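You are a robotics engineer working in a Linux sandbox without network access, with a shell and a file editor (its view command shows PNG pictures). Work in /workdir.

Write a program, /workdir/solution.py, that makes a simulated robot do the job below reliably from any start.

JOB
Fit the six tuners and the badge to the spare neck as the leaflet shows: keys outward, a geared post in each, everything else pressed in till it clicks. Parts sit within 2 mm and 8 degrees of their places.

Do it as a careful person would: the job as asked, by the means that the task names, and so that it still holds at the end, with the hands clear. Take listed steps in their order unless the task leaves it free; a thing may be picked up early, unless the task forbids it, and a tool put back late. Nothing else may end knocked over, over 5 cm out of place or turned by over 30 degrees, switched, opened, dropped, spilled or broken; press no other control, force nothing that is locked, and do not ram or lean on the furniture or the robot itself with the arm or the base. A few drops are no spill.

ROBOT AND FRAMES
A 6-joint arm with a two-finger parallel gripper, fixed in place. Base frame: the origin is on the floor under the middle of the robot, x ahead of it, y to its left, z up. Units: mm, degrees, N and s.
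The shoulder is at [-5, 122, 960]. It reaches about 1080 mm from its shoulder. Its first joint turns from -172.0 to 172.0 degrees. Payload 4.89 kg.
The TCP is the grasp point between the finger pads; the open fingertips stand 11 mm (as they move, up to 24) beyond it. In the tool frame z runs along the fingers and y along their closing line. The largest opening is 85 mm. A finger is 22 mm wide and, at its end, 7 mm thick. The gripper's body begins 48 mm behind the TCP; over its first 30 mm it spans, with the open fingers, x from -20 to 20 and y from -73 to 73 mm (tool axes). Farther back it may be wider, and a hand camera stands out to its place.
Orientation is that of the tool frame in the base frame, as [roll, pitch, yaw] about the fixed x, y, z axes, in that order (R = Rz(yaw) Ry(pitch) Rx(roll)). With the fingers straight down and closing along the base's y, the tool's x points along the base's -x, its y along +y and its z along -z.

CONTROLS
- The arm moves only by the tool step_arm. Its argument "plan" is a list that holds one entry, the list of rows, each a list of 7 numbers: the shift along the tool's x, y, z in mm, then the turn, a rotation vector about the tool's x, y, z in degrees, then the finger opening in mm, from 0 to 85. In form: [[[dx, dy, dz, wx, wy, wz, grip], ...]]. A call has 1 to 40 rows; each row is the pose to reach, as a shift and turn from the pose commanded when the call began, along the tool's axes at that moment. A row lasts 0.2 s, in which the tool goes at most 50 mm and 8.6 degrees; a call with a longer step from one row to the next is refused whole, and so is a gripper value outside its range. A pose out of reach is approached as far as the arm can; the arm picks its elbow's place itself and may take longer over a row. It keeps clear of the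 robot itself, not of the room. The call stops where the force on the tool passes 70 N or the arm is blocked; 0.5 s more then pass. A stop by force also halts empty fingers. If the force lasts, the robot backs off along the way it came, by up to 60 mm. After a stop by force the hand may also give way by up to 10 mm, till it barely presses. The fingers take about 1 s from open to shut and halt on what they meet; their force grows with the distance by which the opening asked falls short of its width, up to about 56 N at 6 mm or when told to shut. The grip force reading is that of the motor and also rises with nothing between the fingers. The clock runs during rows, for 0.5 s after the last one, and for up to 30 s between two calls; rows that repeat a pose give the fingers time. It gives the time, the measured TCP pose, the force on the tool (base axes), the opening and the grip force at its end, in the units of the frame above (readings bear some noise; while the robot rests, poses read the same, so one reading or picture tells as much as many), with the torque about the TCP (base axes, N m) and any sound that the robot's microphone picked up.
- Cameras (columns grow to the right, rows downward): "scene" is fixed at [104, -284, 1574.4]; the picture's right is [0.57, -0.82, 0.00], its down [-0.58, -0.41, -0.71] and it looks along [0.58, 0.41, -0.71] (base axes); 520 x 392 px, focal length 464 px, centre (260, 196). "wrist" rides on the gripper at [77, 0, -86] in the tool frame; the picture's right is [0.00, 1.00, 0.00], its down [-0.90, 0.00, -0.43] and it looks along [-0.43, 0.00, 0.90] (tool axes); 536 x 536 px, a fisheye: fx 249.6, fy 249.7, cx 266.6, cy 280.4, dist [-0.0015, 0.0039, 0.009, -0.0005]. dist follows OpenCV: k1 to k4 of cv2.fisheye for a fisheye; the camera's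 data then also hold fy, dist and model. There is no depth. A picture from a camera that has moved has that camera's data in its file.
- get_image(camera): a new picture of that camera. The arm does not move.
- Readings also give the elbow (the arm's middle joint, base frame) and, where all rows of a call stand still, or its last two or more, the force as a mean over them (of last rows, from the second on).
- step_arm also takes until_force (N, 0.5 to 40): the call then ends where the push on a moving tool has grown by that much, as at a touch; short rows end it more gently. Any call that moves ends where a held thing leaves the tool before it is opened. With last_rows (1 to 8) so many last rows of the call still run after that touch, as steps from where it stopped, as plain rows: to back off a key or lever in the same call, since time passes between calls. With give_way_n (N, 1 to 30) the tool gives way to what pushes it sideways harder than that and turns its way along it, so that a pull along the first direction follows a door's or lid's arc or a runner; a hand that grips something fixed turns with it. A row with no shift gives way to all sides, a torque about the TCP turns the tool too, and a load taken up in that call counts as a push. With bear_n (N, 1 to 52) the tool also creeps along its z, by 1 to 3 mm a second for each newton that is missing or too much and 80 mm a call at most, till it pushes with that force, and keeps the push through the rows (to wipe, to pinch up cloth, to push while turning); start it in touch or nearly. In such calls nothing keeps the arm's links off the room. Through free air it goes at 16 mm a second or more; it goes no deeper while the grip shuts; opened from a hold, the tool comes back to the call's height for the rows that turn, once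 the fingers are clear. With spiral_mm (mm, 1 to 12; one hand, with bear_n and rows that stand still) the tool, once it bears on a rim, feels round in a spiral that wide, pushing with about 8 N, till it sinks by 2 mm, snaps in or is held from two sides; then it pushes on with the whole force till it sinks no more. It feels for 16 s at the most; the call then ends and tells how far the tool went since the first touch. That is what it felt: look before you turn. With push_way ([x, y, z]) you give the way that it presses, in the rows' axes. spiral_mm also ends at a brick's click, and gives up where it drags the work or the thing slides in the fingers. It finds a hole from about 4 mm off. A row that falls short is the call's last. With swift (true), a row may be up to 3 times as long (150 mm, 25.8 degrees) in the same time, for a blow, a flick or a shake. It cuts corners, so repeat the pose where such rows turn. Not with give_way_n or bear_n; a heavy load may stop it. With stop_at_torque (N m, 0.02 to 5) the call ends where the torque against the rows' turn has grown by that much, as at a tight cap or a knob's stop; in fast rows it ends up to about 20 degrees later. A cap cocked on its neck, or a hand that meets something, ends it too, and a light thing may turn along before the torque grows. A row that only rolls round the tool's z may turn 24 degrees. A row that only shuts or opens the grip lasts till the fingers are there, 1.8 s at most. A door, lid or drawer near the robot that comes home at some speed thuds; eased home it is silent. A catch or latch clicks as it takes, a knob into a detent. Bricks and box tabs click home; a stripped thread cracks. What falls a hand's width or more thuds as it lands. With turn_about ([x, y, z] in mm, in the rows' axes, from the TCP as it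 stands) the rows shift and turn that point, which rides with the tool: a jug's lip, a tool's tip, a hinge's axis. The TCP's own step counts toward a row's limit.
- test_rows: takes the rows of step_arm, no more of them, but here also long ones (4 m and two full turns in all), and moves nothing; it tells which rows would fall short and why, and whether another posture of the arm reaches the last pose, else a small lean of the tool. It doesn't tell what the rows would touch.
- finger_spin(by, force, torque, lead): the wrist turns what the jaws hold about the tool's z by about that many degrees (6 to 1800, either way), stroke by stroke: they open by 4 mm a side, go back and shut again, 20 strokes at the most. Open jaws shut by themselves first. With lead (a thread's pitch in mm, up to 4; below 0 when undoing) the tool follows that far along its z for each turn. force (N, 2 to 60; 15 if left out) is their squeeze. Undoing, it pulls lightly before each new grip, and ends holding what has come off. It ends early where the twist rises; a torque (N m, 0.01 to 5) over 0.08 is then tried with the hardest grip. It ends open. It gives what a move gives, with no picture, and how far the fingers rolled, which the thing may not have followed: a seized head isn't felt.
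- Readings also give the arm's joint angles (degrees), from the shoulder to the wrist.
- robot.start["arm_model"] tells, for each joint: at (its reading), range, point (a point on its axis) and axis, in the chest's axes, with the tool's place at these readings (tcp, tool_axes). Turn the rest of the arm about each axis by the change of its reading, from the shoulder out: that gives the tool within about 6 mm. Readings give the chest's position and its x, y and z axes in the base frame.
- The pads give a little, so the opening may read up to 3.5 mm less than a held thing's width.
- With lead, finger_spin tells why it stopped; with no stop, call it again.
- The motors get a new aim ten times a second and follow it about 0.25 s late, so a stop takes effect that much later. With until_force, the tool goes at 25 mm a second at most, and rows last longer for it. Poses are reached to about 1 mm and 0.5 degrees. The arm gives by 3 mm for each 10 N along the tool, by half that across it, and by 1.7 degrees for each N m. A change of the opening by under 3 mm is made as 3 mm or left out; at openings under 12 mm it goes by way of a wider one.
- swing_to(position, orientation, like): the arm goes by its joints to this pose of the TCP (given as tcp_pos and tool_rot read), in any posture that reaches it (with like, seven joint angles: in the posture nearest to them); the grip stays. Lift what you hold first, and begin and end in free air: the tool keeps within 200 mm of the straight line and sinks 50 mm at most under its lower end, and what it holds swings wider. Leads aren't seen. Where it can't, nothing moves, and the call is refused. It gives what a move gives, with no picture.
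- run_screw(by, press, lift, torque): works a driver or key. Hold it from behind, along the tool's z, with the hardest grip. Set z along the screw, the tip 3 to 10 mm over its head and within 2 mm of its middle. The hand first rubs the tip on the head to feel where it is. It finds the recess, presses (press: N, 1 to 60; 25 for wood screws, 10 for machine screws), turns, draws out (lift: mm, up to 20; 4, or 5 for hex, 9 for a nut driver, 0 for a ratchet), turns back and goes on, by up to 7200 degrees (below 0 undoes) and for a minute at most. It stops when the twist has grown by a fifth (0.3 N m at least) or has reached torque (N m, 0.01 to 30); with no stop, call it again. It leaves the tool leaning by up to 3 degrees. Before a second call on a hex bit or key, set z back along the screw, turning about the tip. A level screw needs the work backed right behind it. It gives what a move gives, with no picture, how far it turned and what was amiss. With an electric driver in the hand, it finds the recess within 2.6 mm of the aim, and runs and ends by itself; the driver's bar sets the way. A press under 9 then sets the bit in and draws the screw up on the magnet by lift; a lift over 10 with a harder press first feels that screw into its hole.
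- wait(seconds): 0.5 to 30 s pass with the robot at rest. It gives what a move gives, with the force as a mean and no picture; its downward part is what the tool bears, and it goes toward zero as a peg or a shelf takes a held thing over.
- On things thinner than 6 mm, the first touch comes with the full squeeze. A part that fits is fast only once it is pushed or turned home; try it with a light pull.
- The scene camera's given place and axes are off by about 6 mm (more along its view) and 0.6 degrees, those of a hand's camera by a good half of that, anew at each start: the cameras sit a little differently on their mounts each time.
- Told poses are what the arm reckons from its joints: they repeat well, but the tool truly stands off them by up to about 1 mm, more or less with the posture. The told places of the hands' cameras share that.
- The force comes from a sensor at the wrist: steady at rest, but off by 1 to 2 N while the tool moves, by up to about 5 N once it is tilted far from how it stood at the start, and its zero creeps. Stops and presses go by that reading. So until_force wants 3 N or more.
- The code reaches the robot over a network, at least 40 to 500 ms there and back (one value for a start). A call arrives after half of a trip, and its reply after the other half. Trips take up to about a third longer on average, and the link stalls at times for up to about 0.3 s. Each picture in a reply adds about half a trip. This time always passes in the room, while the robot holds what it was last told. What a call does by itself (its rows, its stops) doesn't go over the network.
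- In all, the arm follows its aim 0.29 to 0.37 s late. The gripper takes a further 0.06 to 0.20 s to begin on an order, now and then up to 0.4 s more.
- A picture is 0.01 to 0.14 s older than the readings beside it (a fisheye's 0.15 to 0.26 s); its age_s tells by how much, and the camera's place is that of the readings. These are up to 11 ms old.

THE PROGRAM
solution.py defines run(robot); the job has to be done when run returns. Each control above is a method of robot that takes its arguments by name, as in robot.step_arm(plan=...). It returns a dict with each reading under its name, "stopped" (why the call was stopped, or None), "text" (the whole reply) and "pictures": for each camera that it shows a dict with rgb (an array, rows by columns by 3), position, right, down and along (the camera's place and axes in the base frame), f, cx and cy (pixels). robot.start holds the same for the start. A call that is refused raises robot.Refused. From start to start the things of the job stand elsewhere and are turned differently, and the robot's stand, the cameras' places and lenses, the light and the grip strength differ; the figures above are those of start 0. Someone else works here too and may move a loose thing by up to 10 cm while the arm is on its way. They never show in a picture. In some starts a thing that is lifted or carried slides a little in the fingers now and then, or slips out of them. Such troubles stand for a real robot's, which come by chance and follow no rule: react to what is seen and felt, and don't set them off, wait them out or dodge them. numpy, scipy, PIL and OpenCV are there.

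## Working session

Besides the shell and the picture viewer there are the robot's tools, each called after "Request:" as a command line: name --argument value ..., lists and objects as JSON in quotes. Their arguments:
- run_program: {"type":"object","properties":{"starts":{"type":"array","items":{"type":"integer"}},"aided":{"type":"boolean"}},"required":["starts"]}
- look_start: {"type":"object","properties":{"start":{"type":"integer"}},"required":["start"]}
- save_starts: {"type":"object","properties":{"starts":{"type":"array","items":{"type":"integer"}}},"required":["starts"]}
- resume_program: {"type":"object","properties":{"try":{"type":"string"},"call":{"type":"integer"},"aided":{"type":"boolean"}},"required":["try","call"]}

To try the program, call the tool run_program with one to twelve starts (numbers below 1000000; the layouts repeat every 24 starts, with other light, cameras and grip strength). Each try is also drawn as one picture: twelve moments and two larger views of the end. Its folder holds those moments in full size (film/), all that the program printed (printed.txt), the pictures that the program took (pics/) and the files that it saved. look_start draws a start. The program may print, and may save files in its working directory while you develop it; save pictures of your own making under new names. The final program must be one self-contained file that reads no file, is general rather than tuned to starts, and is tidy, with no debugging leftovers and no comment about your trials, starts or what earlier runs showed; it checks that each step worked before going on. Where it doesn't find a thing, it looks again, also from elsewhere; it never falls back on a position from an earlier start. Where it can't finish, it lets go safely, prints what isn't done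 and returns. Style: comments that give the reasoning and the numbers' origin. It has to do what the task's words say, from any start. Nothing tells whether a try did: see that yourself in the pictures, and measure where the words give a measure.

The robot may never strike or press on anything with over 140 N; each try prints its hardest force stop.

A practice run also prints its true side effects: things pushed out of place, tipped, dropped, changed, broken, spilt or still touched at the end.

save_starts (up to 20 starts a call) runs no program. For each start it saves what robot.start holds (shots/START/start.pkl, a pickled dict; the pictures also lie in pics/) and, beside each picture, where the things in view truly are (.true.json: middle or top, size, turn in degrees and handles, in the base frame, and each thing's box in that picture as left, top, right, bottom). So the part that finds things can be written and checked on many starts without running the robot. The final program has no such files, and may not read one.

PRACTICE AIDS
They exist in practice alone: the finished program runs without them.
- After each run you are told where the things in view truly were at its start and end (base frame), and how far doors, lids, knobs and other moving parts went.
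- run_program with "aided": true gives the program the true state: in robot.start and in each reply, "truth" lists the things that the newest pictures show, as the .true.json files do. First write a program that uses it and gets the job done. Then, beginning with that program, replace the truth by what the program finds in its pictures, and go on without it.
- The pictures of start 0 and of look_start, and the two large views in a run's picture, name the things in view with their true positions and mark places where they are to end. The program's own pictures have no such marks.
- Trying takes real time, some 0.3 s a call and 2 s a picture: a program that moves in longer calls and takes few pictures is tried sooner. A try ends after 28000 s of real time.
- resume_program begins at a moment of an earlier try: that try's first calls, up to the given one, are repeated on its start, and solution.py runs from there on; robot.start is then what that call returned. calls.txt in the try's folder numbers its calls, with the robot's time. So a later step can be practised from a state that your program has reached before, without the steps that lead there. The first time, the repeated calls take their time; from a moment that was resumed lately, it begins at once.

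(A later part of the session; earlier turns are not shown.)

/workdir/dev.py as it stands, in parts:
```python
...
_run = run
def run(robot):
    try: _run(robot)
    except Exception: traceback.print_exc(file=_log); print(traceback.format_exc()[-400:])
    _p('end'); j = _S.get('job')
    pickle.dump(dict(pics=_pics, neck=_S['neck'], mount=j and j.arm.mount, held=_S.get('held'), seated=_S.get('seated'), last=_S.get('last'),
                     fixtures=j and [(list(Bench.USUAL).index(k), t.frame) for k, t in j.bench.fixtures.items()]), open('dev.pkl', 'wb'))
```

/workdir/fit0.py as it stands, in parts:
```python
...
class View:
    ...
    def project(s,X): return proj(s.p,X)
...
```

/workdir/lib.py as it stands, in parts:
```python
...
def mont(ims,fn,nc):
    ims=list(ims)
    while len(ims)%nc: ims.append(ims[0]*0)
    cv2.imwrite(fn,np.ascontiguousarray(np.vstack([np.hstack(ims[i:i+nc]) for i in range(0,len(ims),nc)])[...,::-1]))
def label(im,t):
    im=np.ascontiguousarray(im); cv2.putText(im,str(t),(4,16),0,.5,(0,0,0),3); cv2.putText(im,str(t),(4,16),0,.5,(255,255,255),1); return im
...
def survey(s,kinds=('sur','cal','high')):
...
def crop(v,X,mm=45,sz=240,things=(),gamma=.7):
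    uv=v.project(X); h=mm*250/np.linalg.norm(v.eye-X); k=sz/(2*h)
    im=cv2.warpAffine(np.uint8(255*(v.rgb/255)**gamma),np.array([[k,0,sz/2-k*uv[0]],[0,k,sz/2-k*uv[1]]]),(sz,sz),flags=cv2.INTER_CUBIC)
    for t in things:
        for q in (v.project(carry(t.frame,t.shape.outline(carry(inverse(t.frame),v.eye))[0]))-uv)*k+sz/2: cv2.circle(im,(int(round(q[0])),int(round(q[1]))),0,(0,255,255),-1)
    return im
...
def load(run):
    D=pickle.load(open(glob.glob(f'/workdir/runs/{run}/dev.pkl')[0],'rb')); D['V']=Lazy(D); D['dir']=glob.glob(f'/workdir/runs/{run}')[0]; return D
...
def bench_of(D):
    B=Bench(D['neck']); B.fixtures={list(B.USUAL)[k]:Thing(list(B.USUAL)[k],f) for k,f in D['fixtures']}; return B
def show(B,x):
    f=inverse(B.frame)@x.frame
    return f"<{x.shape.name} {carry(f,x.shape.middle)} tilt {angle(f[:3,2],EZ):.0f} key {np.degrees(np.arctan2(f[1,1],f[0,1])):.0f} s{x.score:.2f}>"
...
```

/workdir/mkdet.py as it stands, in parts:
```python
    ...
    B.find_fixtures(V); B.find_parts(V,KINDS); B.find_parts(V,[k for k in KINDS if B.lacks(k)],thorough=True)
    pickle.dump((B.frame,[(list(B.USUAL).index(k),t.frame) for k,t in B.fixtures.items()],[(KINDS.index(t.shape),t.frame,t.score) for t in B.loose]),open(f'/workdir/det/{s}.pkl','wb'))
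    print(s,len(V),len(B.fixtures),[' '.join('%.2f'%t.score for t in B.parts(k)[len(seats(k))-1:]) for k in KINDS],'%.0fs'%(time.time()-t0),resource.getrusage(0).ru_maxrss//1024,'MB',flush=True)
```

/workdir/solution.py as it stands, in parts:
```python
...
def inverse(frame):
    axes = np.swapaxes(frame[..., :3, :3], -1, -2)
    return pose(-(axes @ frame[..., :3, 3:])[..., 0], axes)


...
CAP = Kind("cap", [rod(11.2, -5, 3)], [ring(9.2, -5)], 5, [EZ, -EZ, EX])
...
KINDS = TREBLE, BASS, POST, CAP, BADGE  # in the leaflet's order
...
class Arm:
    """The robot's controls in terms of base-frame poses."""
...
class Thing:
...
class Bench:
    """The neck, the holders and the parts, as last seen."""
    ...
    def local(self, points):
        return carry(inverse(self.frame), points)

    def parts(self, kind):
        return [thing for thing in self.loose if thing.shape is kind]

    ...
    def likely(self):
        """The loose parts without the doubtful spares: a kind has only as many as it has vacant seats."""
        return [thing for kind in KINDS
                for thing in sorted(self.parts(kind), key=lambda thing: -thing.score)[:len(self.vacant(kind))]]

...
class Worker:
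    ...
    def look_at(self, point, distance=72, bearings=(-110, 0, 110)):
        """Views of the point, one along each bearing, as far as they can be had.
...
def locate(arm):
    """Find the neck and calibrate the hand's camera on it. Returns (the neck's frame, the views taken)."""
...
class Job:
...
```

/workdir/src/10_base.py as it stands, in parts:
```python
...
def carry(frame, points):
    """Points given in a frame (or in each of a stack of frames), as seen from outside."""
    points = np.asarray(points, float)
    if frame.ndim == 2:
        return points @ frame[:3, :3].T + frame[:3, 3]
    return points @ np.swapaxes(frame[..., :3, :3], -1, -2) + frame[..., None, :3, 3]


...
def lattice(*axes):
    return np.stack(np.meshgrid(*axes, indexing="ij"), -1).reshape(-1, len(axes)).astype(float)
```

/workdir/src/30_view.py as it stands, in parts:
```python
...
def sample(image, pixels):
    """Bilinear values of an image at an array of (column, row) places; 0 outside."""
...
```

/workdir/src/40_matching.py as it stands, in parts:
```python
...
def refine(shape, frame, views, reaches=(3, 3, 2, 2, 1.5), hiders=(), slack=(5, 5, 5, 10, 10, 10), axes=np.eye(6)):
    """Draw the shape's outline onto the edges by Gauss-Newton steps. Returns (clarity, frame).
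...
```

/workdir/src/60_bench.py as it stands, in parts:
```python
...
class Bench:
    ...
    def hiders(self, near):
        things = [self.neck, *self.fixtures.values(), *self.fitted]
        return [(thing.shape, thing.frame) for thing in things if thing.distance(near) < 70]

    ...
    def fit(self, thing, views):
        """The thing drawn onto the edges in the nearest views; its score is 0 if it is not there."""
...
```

Request:
save_starts --starts '[139,140,141,142,143,144,145,146,147,148,149,150,151,152,153,154,155,156,157,158]'

```text
shots/139: start.pkl, pics/000_scene.true.json, pics/000_wrist.true.json
shots/140: start.pkl, pics/000_scene.true.json, pics/000_wrist.true.json
shots/141: start.pkl, pics/000_scene.true.json, pics/000_wrist.true.json
shots/142: start.pkl, pics/000_scene.true.json, pics/000_wrist.true.json
shots/143: start.pkl, pics/000_scene.true.json, pics/000_wrist.true.json
shots/144: start.pkl, pics/000_scene.true.json, pics/000_wrist.true.json
shots/145: start.pkl, pics/000_scene.true.json, pics/000_wrist.true.json
shots/146: start.pkl, pics/000_scene.true.json, pics/000_wrist.true.json
shots/147: start.pkl, pics/000_scene.true.json, pics/000_wrist.true.json
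shots/148: start.pkl, pics/000_scene.true.json, pics/000_wrist.true.json
shots/149: start.pkl, pics/000_scene.true.json, pics/000_wrist.true.json
shots/150: start.pkl, pics/000_scene.true.json, pics/000_wrist.true.json
shots/151: start.pkl, pics/000_scene.true.json, pics/000_wrist.true.json
shots/152: start.pkl, pics/000_scene.true.json, pics/000_wrist.true.json
shots/153: start.pkl, pics/000_scene.true.json, pics/000_wrist.true.json
shots/154: start.pkl, pics/000_scene.true.json, pics/000_wrist.true.json
shots/155: start.pkl, pics/000_scene.true.json, pics/000_wrist.true.json
shots/156: start.pkl, pics/000_scene.true.json, pics/000_wrist.true.json
shots/157: start.pkl, pics/000_scene.true.json, pics/000_wrist.true.json
shots/158: start.pkl, pics/000_scene.true.json, pics/000_wrist.true.json
```

Request:
save_starts --starts '[159,160,161,162,163,164,165,166,167,168,169,170,171,172,173,174,175,176,177,178]'

```text
shots/159: start.pkl, pics/000_scene.true.json, pics/000_wrist.true.json
shots/160: start.pkl, pics/000_scene.true.json, pics/000_wrist.true.json
shots/161: start.pkl, pics/000_scene.true.json, pics/000_wrist.true.json
shots/162: start.pkl, pics/000_scene.true.json, pics/000_wrist.true.json
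shots/163: start.pkl, pics/000_scene.true.json, pics/000_wrist.true.json
shots/164: start.pkl, pics/000_scene.true.json, pics/000_wrist.true.json
shots/165: start.pkl, pics/000_scene.true.json, pics/000_wrist.true.json
shots/166: start.pkl, pics/000_scene.true.json, pics/000_wrist.true.json
shots/167: start.pkl, pics/000_scene.true.json, pics/000_wrist.true.json
shots/168: start.pkl, pics/000_scene.true.json, pics/000_wrist.true.json
shots/169: start.pkl, pics/000_scene.true.json, pics/000_wrist.true.json
shots/170: start.pkl, pics/000_scene.true.json, pics/000_wrist.true.json
shots/171: start.pkl, pics/000_scene.true.json, pics/000_wrist.true.json
shots/172: start.pkl, pics/000_scene.true.json, pics/000_wrist.true.json
shots/173: start.pkl, pics/000_scene.true.json, pics/000_wrist.true.json
shots/174: start.pkl, pics/000_scene.true.json, pics/000_wrist.true.json
shots/175: start.pkl, pics/000_scene.true.json, pics/000_wrist.true.json
shots/176: start.pkl, pics/000_scene.true.json, pics/000_wrist.true.json
shots/177: start.pkl, pics/000_scene.true.json, pics/000_wrist.true.json
shots/178: start.pkl, pics/000_scene.true.json, pics/000_wrist.true.json
```

```bash
cd /workdir; export OMP_NUM_THREADS=1; cat > t_s.py <<'E'
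from lib import *
ims=[]; out=[]
for s in [99]+list(range(120,179)):
    st=pickle.load(open(f'shots/{s}/start.pkl','rb')); F=pickle.load(open(f'det/{s%24}.pkl','rb'))[0]
    v=View(st['pictures']['wrist']); G=carry(F,lattice(np.arange(-260,200,6),np.arange(-350,500,6),[0]))
    vs=View(st['pictures']['scene'])
    c=sample(vs.rgb,vs.project(G)); cw=sample(v.rgb,v.project(G))
    out.append((s,(c[:,1]>225).mean(),(cw[:,1]>225).mean(),np.median(cw[:,1])))
    ims.append(label(cv2.resize(st['pictures']['wrist']['rgb'][40:400,:,:3],(190,128),interpolation=cv2.INTER_AREA),s))
mont(ims,'v/a.png',10)
print(' '.join('%d:%.2f/%.2f/%d'%o for o in sorted(out,key=lambda o:-o[1]-o[2])))
E
python t_s.py
```

```text
178:0.01/0.11/113 138:0.04/0.07/62 150:0.06/0.04/85 99:0.05/0.03/54 177:0.01/0.06/86 168:0.04/0.03/61 172:0.05/0.00/67 148:0.01/0.04/100 149:0.02/0.02/81 124:0.01/0.04/112 122:0.00/0.04/49 174:0.02/0.02/58 163:0.00/0.04/107 129:0.02/0.02/84 154:0.00/0.03/86 151:0.03/0.01/65 169:0.03/0.01/96 160:0.03/0.01/81 158:0.00/0.03/104 142:0.00/0.03/98 157:0.00/0.03/86 123:0.01/0.02/82 159:0.01/0.01/72 139:0.01/0.01/71 145:0.01/0.01/91 161:0.00/0.02/112 171:0.02/0.00/98 135:0.01/0.01/34 162:0.00/0.02/96 134:0.00/0.02/77 127:0.00/0.02/101 176:0.00/0.01/70 136:0.01/0.00/67 130:0.00/0.01/101 164:0.01/0.01/94 121:0.01/0.00/59 170:0.01/0.00/85 125:0.01/0.01/78 167:0.01/0.01/86 137:0.01/0.00/54 140:0.01/0.00/40 165:0.01/0.01/82 141:0.01/0.00/85 132:0.00/0.01/52 143:0.01/0.00/55 126:0.00/0.01/92 156:0.00/0.01/67 173:0.01/0.00/68 166:0.00/0.01/95 120:0.00/0.00/89 131:0.00/0.01/81 152:0.01/0.00/59 146:0.00/0.00/74 175:0.00/0.00/59 128:0.00/0.00/58 144:0.00/0.00/66 147:0.00/0.00/70 155:0.00/0.00/64 153:0.00/0.00/50 133:0.00/0.00/73
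```

View /workdir/v/a.png

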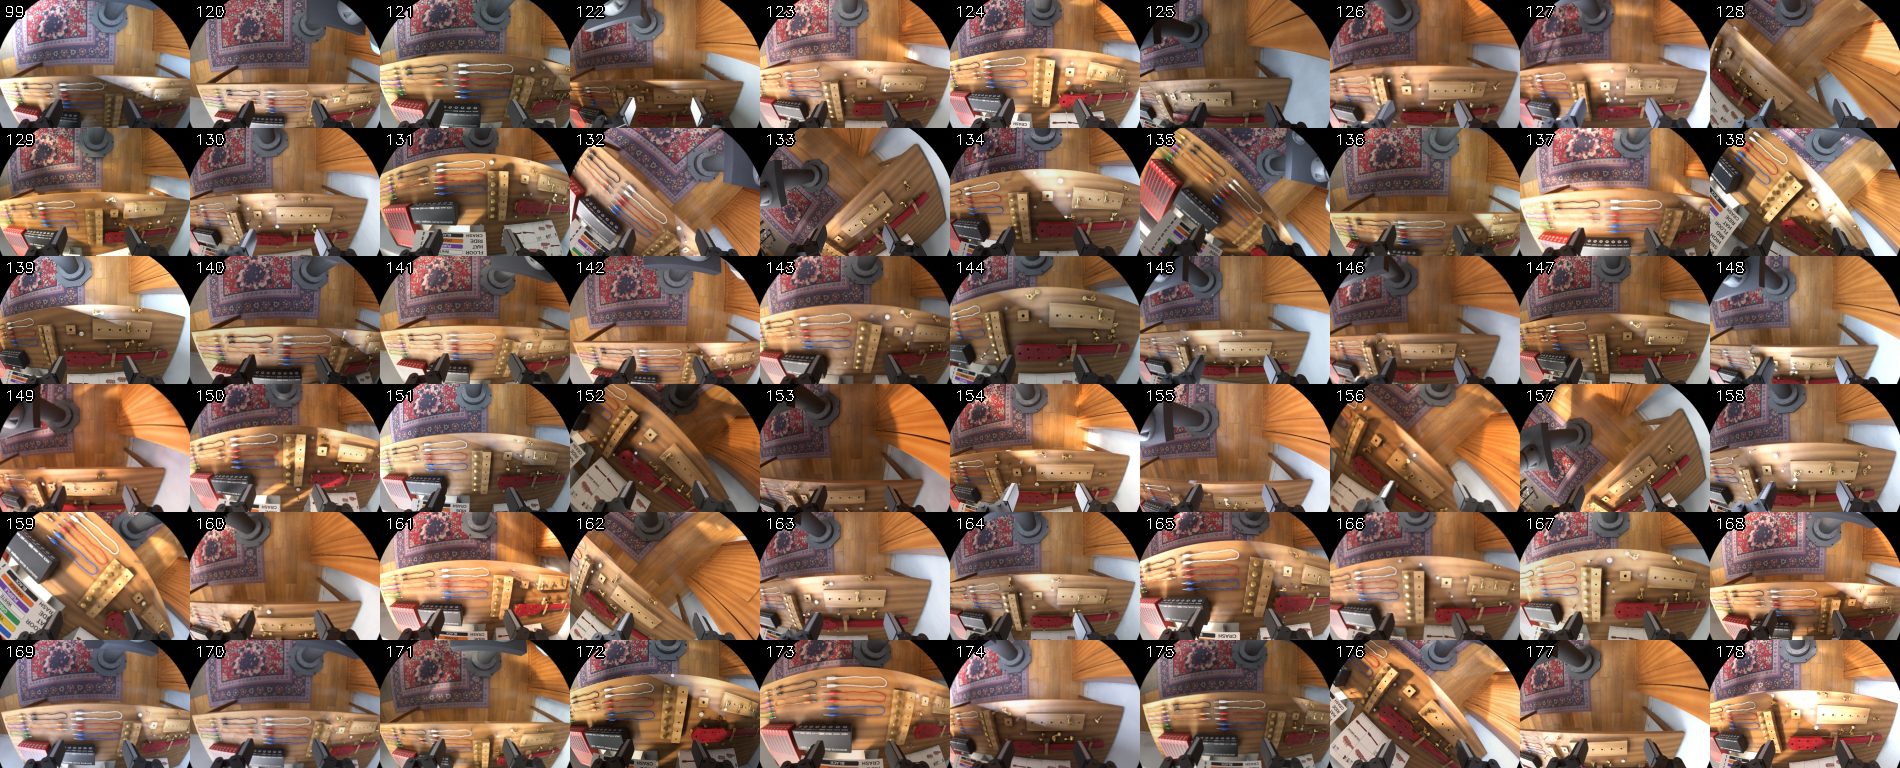

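```bash
cd /workdir; export OMP_NUM_THREADS=1; python - <<'E'
from lib import *
L={}
for s in range(24):
    F,fx,T=pickle.load(open(f'det/{s}.pkl','rb')); B=Bench(F); B.loose=[Thing(KINDS[k],f,c) for k,f,c in T]
    L[s]=[(KINDS.index(t.shape),np.round(inverse(F)@t.frame,4).tolist()) for t in B.likely()]
open('dev_rec.py','w').write('''
_L=%r
def run(robot):
    arm=Arm(robot); neck,views=locate(arm); job=Job(arm,neck); B=job.bench
    fp=Bench.find_parts; Bench.find_parts=lambda *a,**k:None
    job.survey(views); n=len(_pics)
    T=[np.array(t['centre']) for p in _pics for t in p[3] or [] if 'post' in t['name'] or ' tuner' in t['name']]
    T=B.local(np.array(T))
    def miss(s): return sum(np.linalg.norm(T-carry(np.array(f),KINDS[k].middle),axis=1).min() for k,f in _L[s] if k<3)
    s=min(_L,key=miss); B.loose=[Thing(KINDS[k],neck@np.array(f),.5) for k,f in _L[s]]
    caps=B.parts(CAP); close=[]
    for t in sorted([t for t in B.loose if t.shape is not CAP]+[min(caps,key=lambda t:B.local(t.middle)[0]),max(caps,key=lambda t:B.local(t.middle)[0])],key=lambda t:B.local(t.middle)[1]):
        close.append((KINDS.index(t.shape),t.frame,[v.index for v in job.worker.look_at(t.top)]))
    print(s,miss(s),len(_pics))
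    pickle.dump(dict(pics=_pics,neck=neck,mount=arm.mount,n=n,close=close,layout=s,parts=[(KINDS.index(t.shape),t.frame) for t in B.loose],
        fixtures=[(list(Bench.USUAL).index(k),t.frame) for k,t in B.fixtures.items()]),open('dev.pkl','wb'))
'''%L)
E
cat src/*.py dev.py dev_rec.py > solution.py; python -c "import ast;ast.parse(open('solution.py').read())"
```

```text
(no output)
```

Request:
run_program --starts '[99,138,150,178,177,168,172,148,135,153,144,161]' --aided true

```text
start 99: the program ran to its end; ended at 386 s after 170 calls; force stops 0; side effects: none; picture: runs/028_start99/film.png
truly, at the start (base frame, mm): geared post middle [576.0, -129.0, 762.0], turned 172.0 degrees; geared post middle [745.0, 6.0, 762.0], turned -168.0 degrees; geared post middle [911.0, 131.0, 762.0], turned -141.0 degrees; geared post middle [817.0, -179.0, 762.0], turned 87.0 degrees; geared post middle [1002.0, -91.0, 762.0], turned 109.0 degrees; geared post middle [602.0, 13.0, 762.0], turned -176.0 degrees; treble tuner middle [677.0, 472.0, 762.0], turned -90.0 degrees; treble tuner middle [752.0, 47.0, 752.0], turned -59.0 degrees; treble tuner middle [677.0, 222.0, 762.0], turned -90.0 degrees; bass tuner middle [582.0, 334.0, 750.0], turned 7.0 degrees; bass tuner middle [759.0, 406.0, 752.0], turned 28.0 degrees; bass tuner middle [590.0, 126.0, 750.0], turned -31.0 degrees; tuner cap middle [673.0, -98.0, 763.0], turned -88.0 degrees; tuner cap middle [716.0, -97.0, 763.0], turned -88.0 degrees; tuner cap middle [759.0, -95.0, 763.0], turned -88.0 degrees; tuner cap middle [802.0, -93.0, 763.0], turned -88.0 degrees
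truly, at the end (base frame, mm): geared post middle [576.0, -129.0, 762.0], turned 172.0 degrees; geared post middle [745.0, 6.0, 762.0], turned -168.0 degrees; geared post middle [911.0, 131.0, 762.0], turned -141.0 degrees; geared post middle [817.0, -179.0, 762.0], turned 87.0 degrees; geared post middle [1002.0, -91.0, 762.0], turned 109.0 degrees; geared post middle [602.0, 13.0, 762.0], turned -176.0 degrees; treble tuner middle [677.0, 472.0, 762.0], turned -90.0 degrees; treble tuner middle [752.0, 47.0, 752.0], turned -59.0 degrees; treble tuner middle [677.0, 222.0, 762.0], turned -90.0 degrees; bass tuner middle [582.0, 334.0, 750.0], turned 7.0 degrees; bass tuner middle [759.0, 406.0, 752.0], turned 28.0 degrees; bass tuner middle [590.0, 126.0, 750.0], turned -31.0 degrees; tuner cap middle [673.0, -98.0, 763.0], turned -88.0 degrees; tuner cap middle [716.0, -97.0, 763.0], turned -88.0 degrees; tuner cap middle [759.0, -95.0, 763.0], turned -88.0 degrees; tuner cap middle [802.0, -93.0, 763.0], turned -88.0 degrees
3 18.528382697409018 78

start 138: the program ran to its end; ended at 397 s after 172 calls; force stops 0; side effects: none; picture: runs/028_start138/film.png
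truly, at the start (base frame, mm): geared post middle [743.0, -357.0, 762.0], turned 40.0 degrees; geared post middle [480.0, -224.0, 762.0], turned 68.0 degrees; geared post middle [559.0, -293.0, 762.0], turned 135.0 degrees; geared post middle [771.0, -321.0, 762.0], turned 128.0 degrees; geared post middle [520.0, -542.0, 762.0], turned 42.0 degrees; geared post middle [701.0, -335.0, 762.0], turned -130.0 degrees; treble tuner middle [817.0, -59.0, 752.0], turned -22.0 degrees; treble tuner middle [537.0, -98.0, 750.0], turned 53.0 degrees; treble tuner middle [791.0, -228.0, 750.0], turned -145.0 degrees; bass tuner middle [704.0, -151.0, 750.0], turned -35.0 degrees; bass tuner middle [668.0, 88.0, 752.0], turned 130.0 degrees; bass tuner middle [610.0, -214.0, 750.0], turned -45.0 degrees; tuner cap middle [407.0, -304.0, 763.0], turned -135.0 degrees; tuner cap middle [437.0, -334.0, 763.0], turned -135.0 degrees; tuner cap middle [468.0, -365.0, 763.0], turned -135.0 degrees; tuner cap middle [498.0, -395.0, 763.0], turned -135.0 degrees
truly, at the end (base frame, mm): geared post middle [743.0, -357.0, 762.0], turned 40.0 degrees; geared post middle [480.0, -224.0, 762.0], turned 68.0 degrees; geared post middle [559.0, -293.0, 762.0], turned 135.0 degrees; geared post middle [771.0, -321.0, 762.0], turned 128.0 degrees; geared post middle [520.0, -542.0, 762.0], turned 42.0 degrees; geared post middle [701.0, -335.0, 762.0], turned -130.0 degrees; treble tuner middle [817.0, -59.0, 752.0], turned -22.0 degrees; treble tuner middle [537.0, -98.0, 750.0], turned 53.0 degrees; treble tuner middle [791.0, -228.0, 750.0], turned -145.0 degrees; bass tuner middle [704.0, -151.0, 750.0], turned -35.0 degrees; bass tuner middle [668.0, 88.0, 752.0], turned 130.0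 degrees; bass tuner middle [610.0, -214.0, 750.0], turned -45.0 degrees; tuner cap middle [407.0, -304.0, 763.0], turned -135.0 degrees; tuner cap middle [437.0, -334.0, 763.0], turned -135.0 degrees; tuner cap middle [468.0, -365.0, 763.0], turned -135.0 degrees; tuner cap middle [498.0, -395.0, 763.0], turned -135.0 degrees
18 19.46422111091324 79

start 150: the simulator could not run this start; take another

start 178: the simulator could not run this start; take another

start 177: the program ran to its end; ended at 447 s after 171 calls; force stops 0; side effects: none; picture: runs/028_start177/film.png
truly, at the start (base frame, mm): geared post middle [577.0, -28.0, 762.0], turned -32.0 degrees; geared post middle [1045.0, -64.0, 762.0], turned -11.0 degrees; geared post middle [706.0, 95.0, 762.0], turned 162.0 degrees; geared post middle [996.0, -41.0, 762.0], turned -41.0 degrees; geared post middle [877.0, 185.0, 762.0], turned -96.0 degrees; geared post middle [757.0, -126.0, 762.0], turned -76.0 degrees; treble tuner middle [720.0, 620.0, 752.0], turned -105.0 degrees; treble tuner middle [742.0, 154.0, 752.0], turned -172.0 degrees; treble tuner middle [585.0, 63.0, 750.0], turned -147.0 degrees; bass tuner middle [752.0, 363.0, 752.0], turned 83.0 degrees; bass tuner middle [763.0, 258.0, 748.0], turned 54.0 degrees; bass tuner middle [620.0, 223.0, 762.0], turned -86.0 degrees; tuner cap middle [658.0, -51.0, 763.0], turned -88.0 degrees; tuner cap middle [701.0, -50.0, 763.0], turned -88.0 degrees; tuner cap middle [744.0, -48.0, 763.0], turned -88.0 degrees; tuner cap middle [787.0, -46.0, 763.0], turned -88.0 degrees
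truly, at the end (base frame, mm): geared post middle [577.0, -28.0, 762.0], turned -32.0 degrees; geared post middle [1045.0, -64.0, 762.0], turned -11.0 degrees; geared post middle [706.0, 95.0, 762.0], turned 162.0 degrees; geared post middle [996.0, -41.0, 762.0], turned -41.0 degrees; geared post middle [877.0, 185.0, 762.0], turned -96.0 degrees; geared post middle [757.0, -126.0, 762.0], turned -76.0 degrees; treble tuner middle [720.0, 620.0, 752.0], turned -105.0 degrees; treble tuner middle [742.0, 154.0, 752.0], turned -172.0 degrees; treble tuner middle [585.0, 63.0, 750.0], turned -147.0 degrees; bass tuner middle [752.0, 363.0, 752.0], turned 83.0 degrees; bass tuner middle [763.0, 258.0, 748.0], turned 54.0 degrees; bass tuner middle [620.0, 223.0, 762.0], turned -86.0 degrees; tuner cap middle [658.0, -51.0, 763.0], turned -88.0 degrees; tuner cap middle [701.0, -50.0, 763.0], turned -88.0 degrees; tuner cap middle [744.0, -48.0, 763.0], turned -88.0 degrees; tuner cap middle [787.0, -46.0, 763.0], turned -88.0 degrees
9 34.40048958320585 79

start 168: the program ran to its end; ended at 381 s after 170 calls; force stops 0; side effects: none; picture: runs/028_start168/film.png
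truly, at the start (base frame, mm): geared post middle [572.0, -16.0, 762.0], turned -177.0 degrees; geared post middle [776.0, -184.0, 762.0], turned -78.0 degrees; geared post middle [628.0, 111.0, 762.0], turned -118.0 degrees; geared post middle [806.0, 229.0, 762.0], turned -117.0 degrees; geared post middle [812.0, -224.0, 762.0], turned 165.0 degrees; geared post middle [850.0, -43.0, 762.0], turned 156.0 degrees; treble tuner middle [649.0, 482.0, 752.0], turned -72.0 degrees; treble tuner middle [695.0, 368.0, 752.0], turned 150.0 degrees; treble tuner middle [523.0, 82.0, 750.0], turned 44.0 degrees; bass tuner middle [593.0, 372.0, 762.0], turned -90.0 degrees; bass tuner middle [700.0, 478.0, 752.0], turned 176.0 degrees; bass tuner middle [526.0, 308.0, 750.0], turned -4.0 degrees; tuner cap middle [603.0, -127.0, 763.0], turned -90.0 degrees; tuner cap middle [646.0, -127.0, 763.0], turned -90.0 degrees; tuner cap middle [689.0, -127.0, 763.0], turned -90.0 degrees; tuner cap middle [732.0, -127.0, 763.0], turned -90.0 degrees
truly, at the end (base frame, mm): geared post middle [572.0, -16.0, 762.0], turned -177.0 degrees; geared post middle [776.0, -184.0, 762.0], turned -78.0 degrees; geared post middle [628.0, 111.0, 762.0], turned -118.0 degrees; geared post middle [806.0, 229.0, 762.0], turned -117.0 degrees; geared post middle [812.0, -224.0, 762.0], turned 165.0 degrees; geared post middle [850.0, -43.0, 762.0], turned 156.0 degrees; treble tuner middle [649.0, 482.0, 752.0], turned -72.0 degrees; treble tuner middle [695.0, 368.0, 752.0], turned 150.0 degrees; treble tuner middle [523.0, 82.0, 750.0], turned 44.0 degrees; bass tuner middle [593.0, 372.0, 762.0], turned -90.0 degrees; bass tuner middle [700.0, 478.0, 752.0], turned 176.0 degrees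; bass tuner middle [526.0, 308.0, 750.0], turned -4.0 degrees; tuner cap middle [603.0, -127.0, 763.0], turned -90.0 degrees; tuner cap middle [646.0, -127.0, 763.0], turned -90.0 degrees; tuner cap middle [689.0, -127.0, 763.0], turned -90.0 degrees; tuner cap middle [732.0, -127.0, 763.0], turned -90.0 degrees
0 12.310036734745687 78

start 172: the program ran to its end; ended at 436 s after 172 calls; force stops 0; side effects: none; picture: runs/028_start172/film.png
truly, at the start (base frame, mm): geared post middle [508.0, -6.0, 762.0], turned -66.0 degrees; geared post middle [557.0, 136.0, 762.0], turned 82.0 degrees; geared post middle [715.0, 155.0, 762.0], turned -82.0 degrees; geared post middle [826.0, 301.0, 762.0], turned -29.0 degrees; geared post middle [827.0, 192.0, 762.0], turned -10.0 degrees; geared post middle [851.0, 145.0, 762.0], turned -150.0 degrees; treble tuner middle [629.0, 522.0, 762.0], turned -94.0 degrees; treble tuner middle [620.0, 372.0, 762.0], turned -94.0 degrees; treble tuner middle [614.0, 272.0, 762.0], turned -94.0 degrees; bass tuner middle [592.0, 474.0, 762.0], turned -94.0 degrees; bass tuner middle [667.0, 636.0, 752.0], turned 161.0 degrees; bass tuner middle [691.0, 260.0, 752.0], turned 168.0 degrees; tuner cap middle [566.0, -15.0, 763.0], turned -94.0 degrees; tuner cap middle [608.0, -18.0, 763.0], turned -94.0 degrees; tuner cap middle [651.0, -22.0, 763.0], turned -94.0 degrees; tuner cap middle [694.0, -25.0, 763.0], turned -94.0 degrees
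truly, at the end (base frame, mm): geared post middle [508.0, -6.0, 762.0], turned -66.0 degrees; geared post middle [557.0, 136.0, 762.0], turned 82.0 degrees; geared post middle [715.0, 155.0, 762.0], turned -82.0 degrees; geared post middle [826.0, 301.0, 762.0], turned -29.0 degrees; geared post middle [827.0, 192.0, 762.0], turned -10.0 degrees; geared post middle [851.0, 145.0, 762.0], turned -150.0 degrees; treble tuner middle [629.0, 522.0, 762.0], turned -94.0 degrees; treble tuner middle [620.0, 372.0, 762.0], turned -94.0 degrees; treble tuner middle [614.0, 272.0, 762.0], turned -94.0 degrees; bass tuner middle [592.0, 474.0, 762.0], turned -94.0 degrees; bass tuner middle [667.0, 636.0, 752.0], turned 161.0 degrees; bass tuner middle [691.0, 260.0, 752.0], turned 168.0 degrees; tuner cap middle [566.0, -15.0, 763.0], turned -94.0 degrees; tuner cap middle [608.0, -18.0, 763.0], turned -94.0 degrees; tuner cap middle [651.0, -22.0, 763.0], turned -94.0 degrees; tuner cap middle [694.0, -25.0, 763.0], turned -94.0 degrees
4 17.96682878922305 79

start 148: the simulator could not run this start; take another

start 135: the simulator could not run this start; take another

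start 153: the simulator could not run this start; take another

start 144: the program ran to its end; ended at 339 s after 170 calls; force stops 0; side effects: none; picture: runs/028_start144/film.png
truly, at the start (base frame, mm): geared post middle [572.0, -16.0, 762.0], turned -177.0 degrees; geared post middle [776.0, -184.0, 762.0], turned -78.0 degrees; geared post middle [628.0, 111.0, 762.0], turned -118.0 degrees; geared post middle [806.0, 229.0, 762.0], turned -117.0 degrees; geared post middle [812.0, -224.0, 762.0], turned 165.0 degrees; geared post middle [850.0, -43.0, 762.0], turned 156.0 degrees; treble tuner middle [649.0, 482.0, 752.0], turned -72.0 degrees; treble tuner middle [695.0, 368.0, 752.0], turned 150.0 degrees; treble tuner middle [523.0, 82.0, 750.0], turned 44.0 degrees; bass tuner middle [593.0, 372.0, 762.0], turned -90.0 degrees; bass tuner middle [700.0, 478.0, 752.0], turned 176.0 degrees; bass tuner middle [526.0, 308.0, 750.0], turned -4.0 degrees; tuner cap middle [603.0, -127.0, 763.0], turned -90.0 degrees; tuner cap middle [646.0, -127.0, 763.0], turned -90.0 degrees; tuner cap middle [689.0, -127.0, 763.0], turned -90.0 degrees; tuner cap middle [732.0, -127.0, 763.0], turned -90.0 degrees
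truly, at the end (base frame, mm): geared post middle [572.0, -16.0, 762.0], turned -177.0 degrees; geared post middle [776.0, -184.0, 762.0], turned -78.0 degrees; geared post middle [628.0, 111.0, 762.0], turned -118.0 degrees; geared post middle [806.0, 229.0, 762.0], turned -117.0 degrees; geared post middle [812.0, -224.0, 762.0], turned 165.0 degrees; geared post middle [850.0, -43.0, 762.0], turned 156.0 degrees; treble tuner middle [649.0, 482.0, 752.0], turned -72.0 degrees; treble tuner middle [695.0, 368.0, 752.0], turned 150.0 degrees; treble tuner middle [523.0, 82.0, 750.0], turned 44.0 degrees; bass tuner middle [593.0, 372.0, 762.0], turned -90.0 degrees; bass tuner middle [700.0, 478.0, 752.0], turned 176.0 degrees; bass tuner middle [526.0, 308.0, 750.0], turned -4.0 degrees; tuner cap middle [603.0, -127.0, 763.0], turned -90.0 degrees; tuner cap middle [646.0, -127.0, 763.0], turned -90.0 degrees; tuner cap middle [689.0, -127.0, 763.0], turned -90.0 degrees; tuner cap middle [732.0, -127.0, 763.0], turned -90.0 degrees
0 24.262877885697478 78

start 161: the simulator could not run this start; take another
```

```bash
cd /workdir; free -m | head -2; df -h /workdir /tmp | tail -2; ps aux --sort=-rss | head -4 | cut -c1-160; for d in runs/028*; do echo $d $(ls $d | wc -l) $(du -sh $d | cut -f1) $(ls $d/dev.pkl 2>/dev/null); done; export OMP_NUM_THREADS=1; cat > t_n.py <<'E'
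from lib import *
# the close looks with the lowest clarity at the known poses
rows=[]
for r in sys.argv[1:]:
    D=load(r); B=bench_of(D)
    for k,f,idx in D['close']:
        V=[D['V'][i] for i in idx]; t=B.fit(Thing(KINDS[k],f),V)
        raw=refine(t.shape,t.frame,V,hiders=B.hiders(t.middle),slack=(1,1,1,1,1,1))[0]
        rows.append((raw,t.score,r,show(B,t),[label(crop(v,t.middle,38,200,gamma=1),f'{r[9:]} {i} {raw:.2f}') for i,v in zip(idx,V)]))
rows.sort(key=lambda r:r[0])
for r in rows[:16]: print('%.2f %.2f'%r[:2],*r[2:4])
mont([im for r in rows[:12] for im in (r[4]*3)[:3]],'v/a.png',9)
E
python t_n.py 028_start99 028_start138 028_start177 028_start168 028_start172 028_start144
```

```text
               total        used        free      shared  buff/cache   available
Mem:            3984         281        3790          13          74        3703
/dev/vda        252G  2.9G   79G   4% /
/dev/vda        252G  2.9G   79G   4% /
USER       PID %CPU %MEM    VSZ   RSS TTY      STAT START   TIME COMMAND
root         1  1.1  0.3  65332 12880 ?        S<Ll 02:35   0:38 /process_api --firecracker-init --addr 0.0.0.0:2024 --max-ws-buffer-size 32768 --block-local-co
agent    13946  0.0  0.1   7112  4236 ?        R    03:32   0:00 ps aux --sort=-rss
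runs/028_start135 37 25M
runs/028_start138 87 60M runs/028_start138/dev.pkl
runs/028_start144 86 66M runs/028_start144/dev.pkl
runs/028_start148 28 22M
runs/028_start150 33 27M
runs/028_start153 38 26M
runs/028_start161 36 24M
runs/028_start168 86 59M runs/028_start168/dev.pkl
runs/028_start172 87 61M runs/028_start172/dev.pkl
runs/028_start177 87 63M runs/028_start177/dev.pkl
runs/028_start178 29 24M
runs/028_start99 86 58M runs/028_start99/dev.pkl
0.19 0.19 028_start99 <bass tuner [-225.2  -24.3    8.8] tilt 20 key -124 s0.19>
0.27 0.27 028_start138 <treble tuner [-215.8    9.7    9.5] tilt 26 key -169 s0.27>
0.27 0.27 028_start168 <treble tuner [-241.7  -18.2    9.8] tilt 22 key 136 s0.27>
0.32 0.32 028_start144 <post [-137.3    9.7   22.7] tilt 0 key 90 s0.32>
0.32 0.32 028_start168 <post [  46.5 -323.9   23.1] tilt 0 key 90 s0.32>
0.34 0.34 028_start99 <post [ 185.8 -241.5   22.8] tilt 4 key 90 s0.34>
0.34 0.34 028_start99 <post [-239.5 -279.5   21.7] tilt 1 key 90 s0.34>
0.36 0.36 028_start99 <post [   1.7 -329.5   23. ] tilt 0 key 90 s0.36>
0.38 0.37 028_start168 <cap [-163.  -226.6   22.7] tilt 0 key 90 s0.37>
0.38 0.38 028_start168 <post [-136.7   11.2   23. ] tilt 1 key 90 s0.38>
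0.42 0.42 028_start172 <post [62.1 -8.4 22.3] tilt 2 key 90 s0.42>
0.43 0.43 028_start99 <post [ -70.7 -143.8   23.1] tilt 1 key 90 s0.43>
0.44 0.44 028_start99 <treble tuner [-137.9   71.8   21.6] tilt 3 key 0 s0.44>
0.44 0.45 028_start177 <post [62.1 36.2 22.9] tilt 1 key 90 s0.45>
0.45 0.45 028_start144 <post [  49.2 -323.3   22.4] tilt 1 key 90 s0.45>
0.45 0.45 028_start99 <bass tuner [-56.2 256.4  12. ] tilt 47 key -52 s0.45>
```

View /workdir/v/a.png

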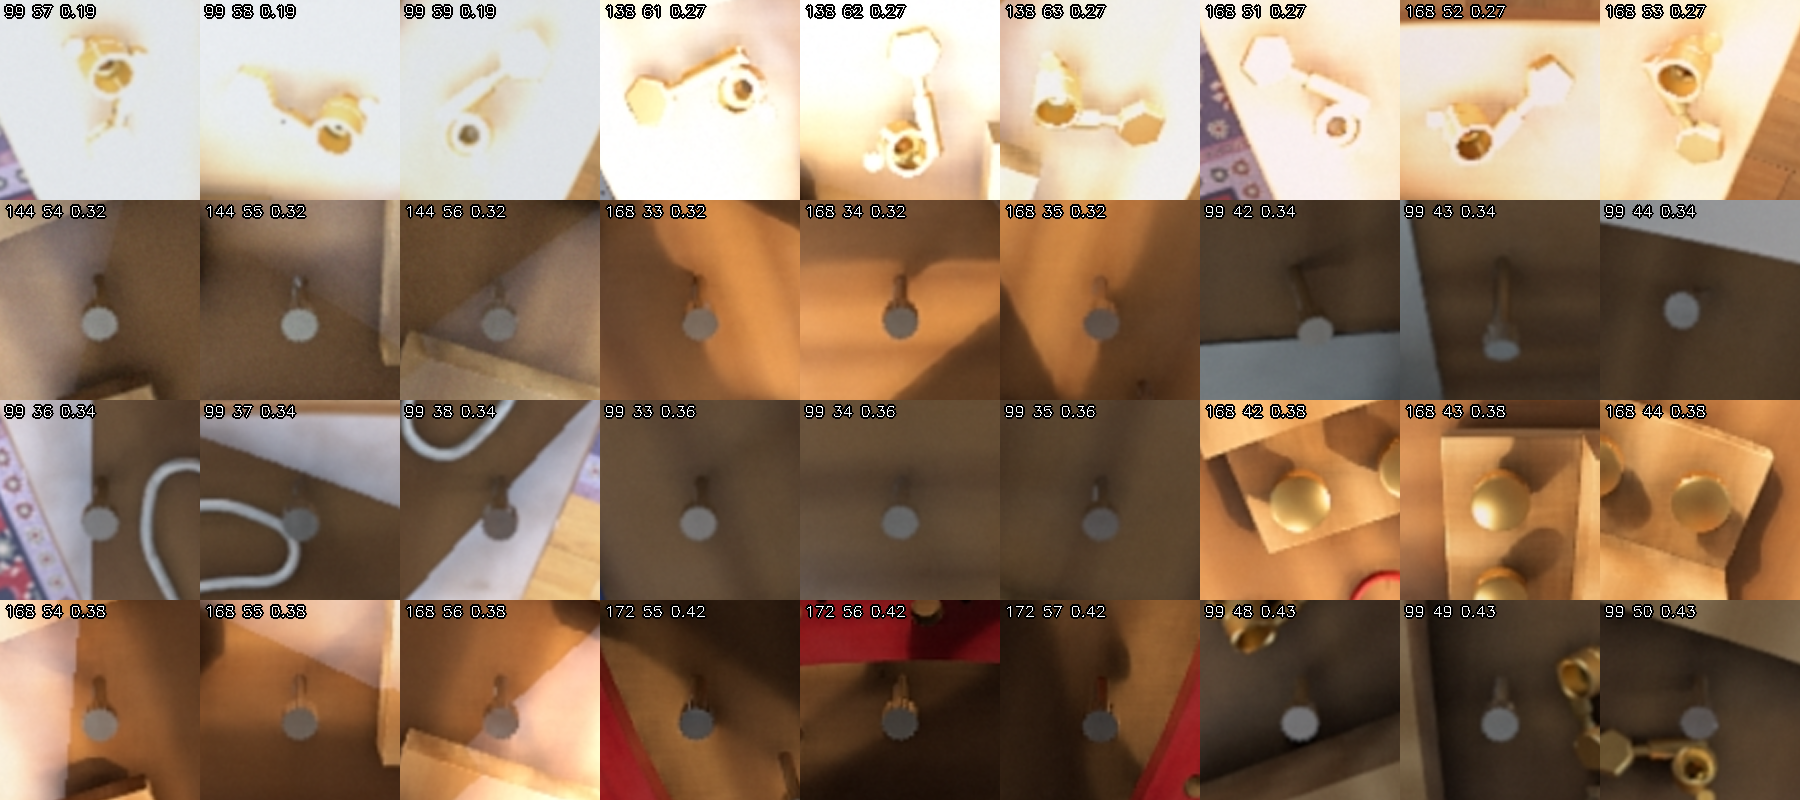

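```bash
cd /workdir; ls; ls src; wc -l src/*.py; ls runs | tail -30; df -h . | tail -1; free -m
```

```text
D.pkl
D2.pkl
FX.pkl
FX_old.pkl
H.pkl
MF.pkl
__pycache__
cal0.py
det
dev.py
dev_drop.py
dev_pop.py
dev_rec.py
dev_slip.py
dev_survey.py
dev_x.py
e1.py
e10.py
e11.py
e12.py
e2.py
e3.py
e4.py
e5.py
e6.py
e7.py
e8.py
e9.py
ed.py
exp0.py
fit0.py
fit1.py
fit2.py
geo.py
ins.py
lg.py
lib.py
lv.py
mkcal.py
mkdet.py
mount0a.npy
mount0b.npy
pics
runs
shots
solution.py
src
start0
t_a.py
t_all.py
t_b.py
t_c.py
t_d.py
t_drop.py
t_e.py
t_f.py
t_fix.py
t_g.py
t_h.py
t_i.py
t_j.py
t_k.py
t_l.py
t_m.py
t_n.py
t_neck.py
t_p.py
t_parts.py
t_plan.py
t_s.py
t_x.py
tr.py
v
00_header.py
10_base.py
20_shapes.py
25_things.py
30_view.py
40_matching.py
50_arm.py
55_neck.py
60_bench.py
70_planning.py
75_worker.py
80_job.py
     7 src/00_header.py
   107 src/10_base.py
   189 src/20_shapes.py
   110 src/25_things.py
    98 src/30_view.py
   141 src/40_matching.py
   155 src/50_arm.py
    62 src/55_neck.py
   291 src/60_bench.py
   471 src/70_planning.py
   214 src/75_worker.py
   261 src/80_job.py
  2106 total
017_start60
017_start61
019_start80
019_start81
019_start82
019_start84
019_start90
019_start91
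020_start91
021_start91
022_start90
023_start90
024_start105
024_start108
024_start114
024_start115
024_start118
024_start99
028_start135
028_start138
028_start144
028_start148
028_start150
028_start153
028_start161
028_start168
028_start172
028_start177
028_start178
028_start99
/dev/vda        252G  2.9G   79G   4% /
               total        used        free      shared  buff/cache   available
Mem:            3984         346        3465          13         396        3638
Swap:              0           0           0
```

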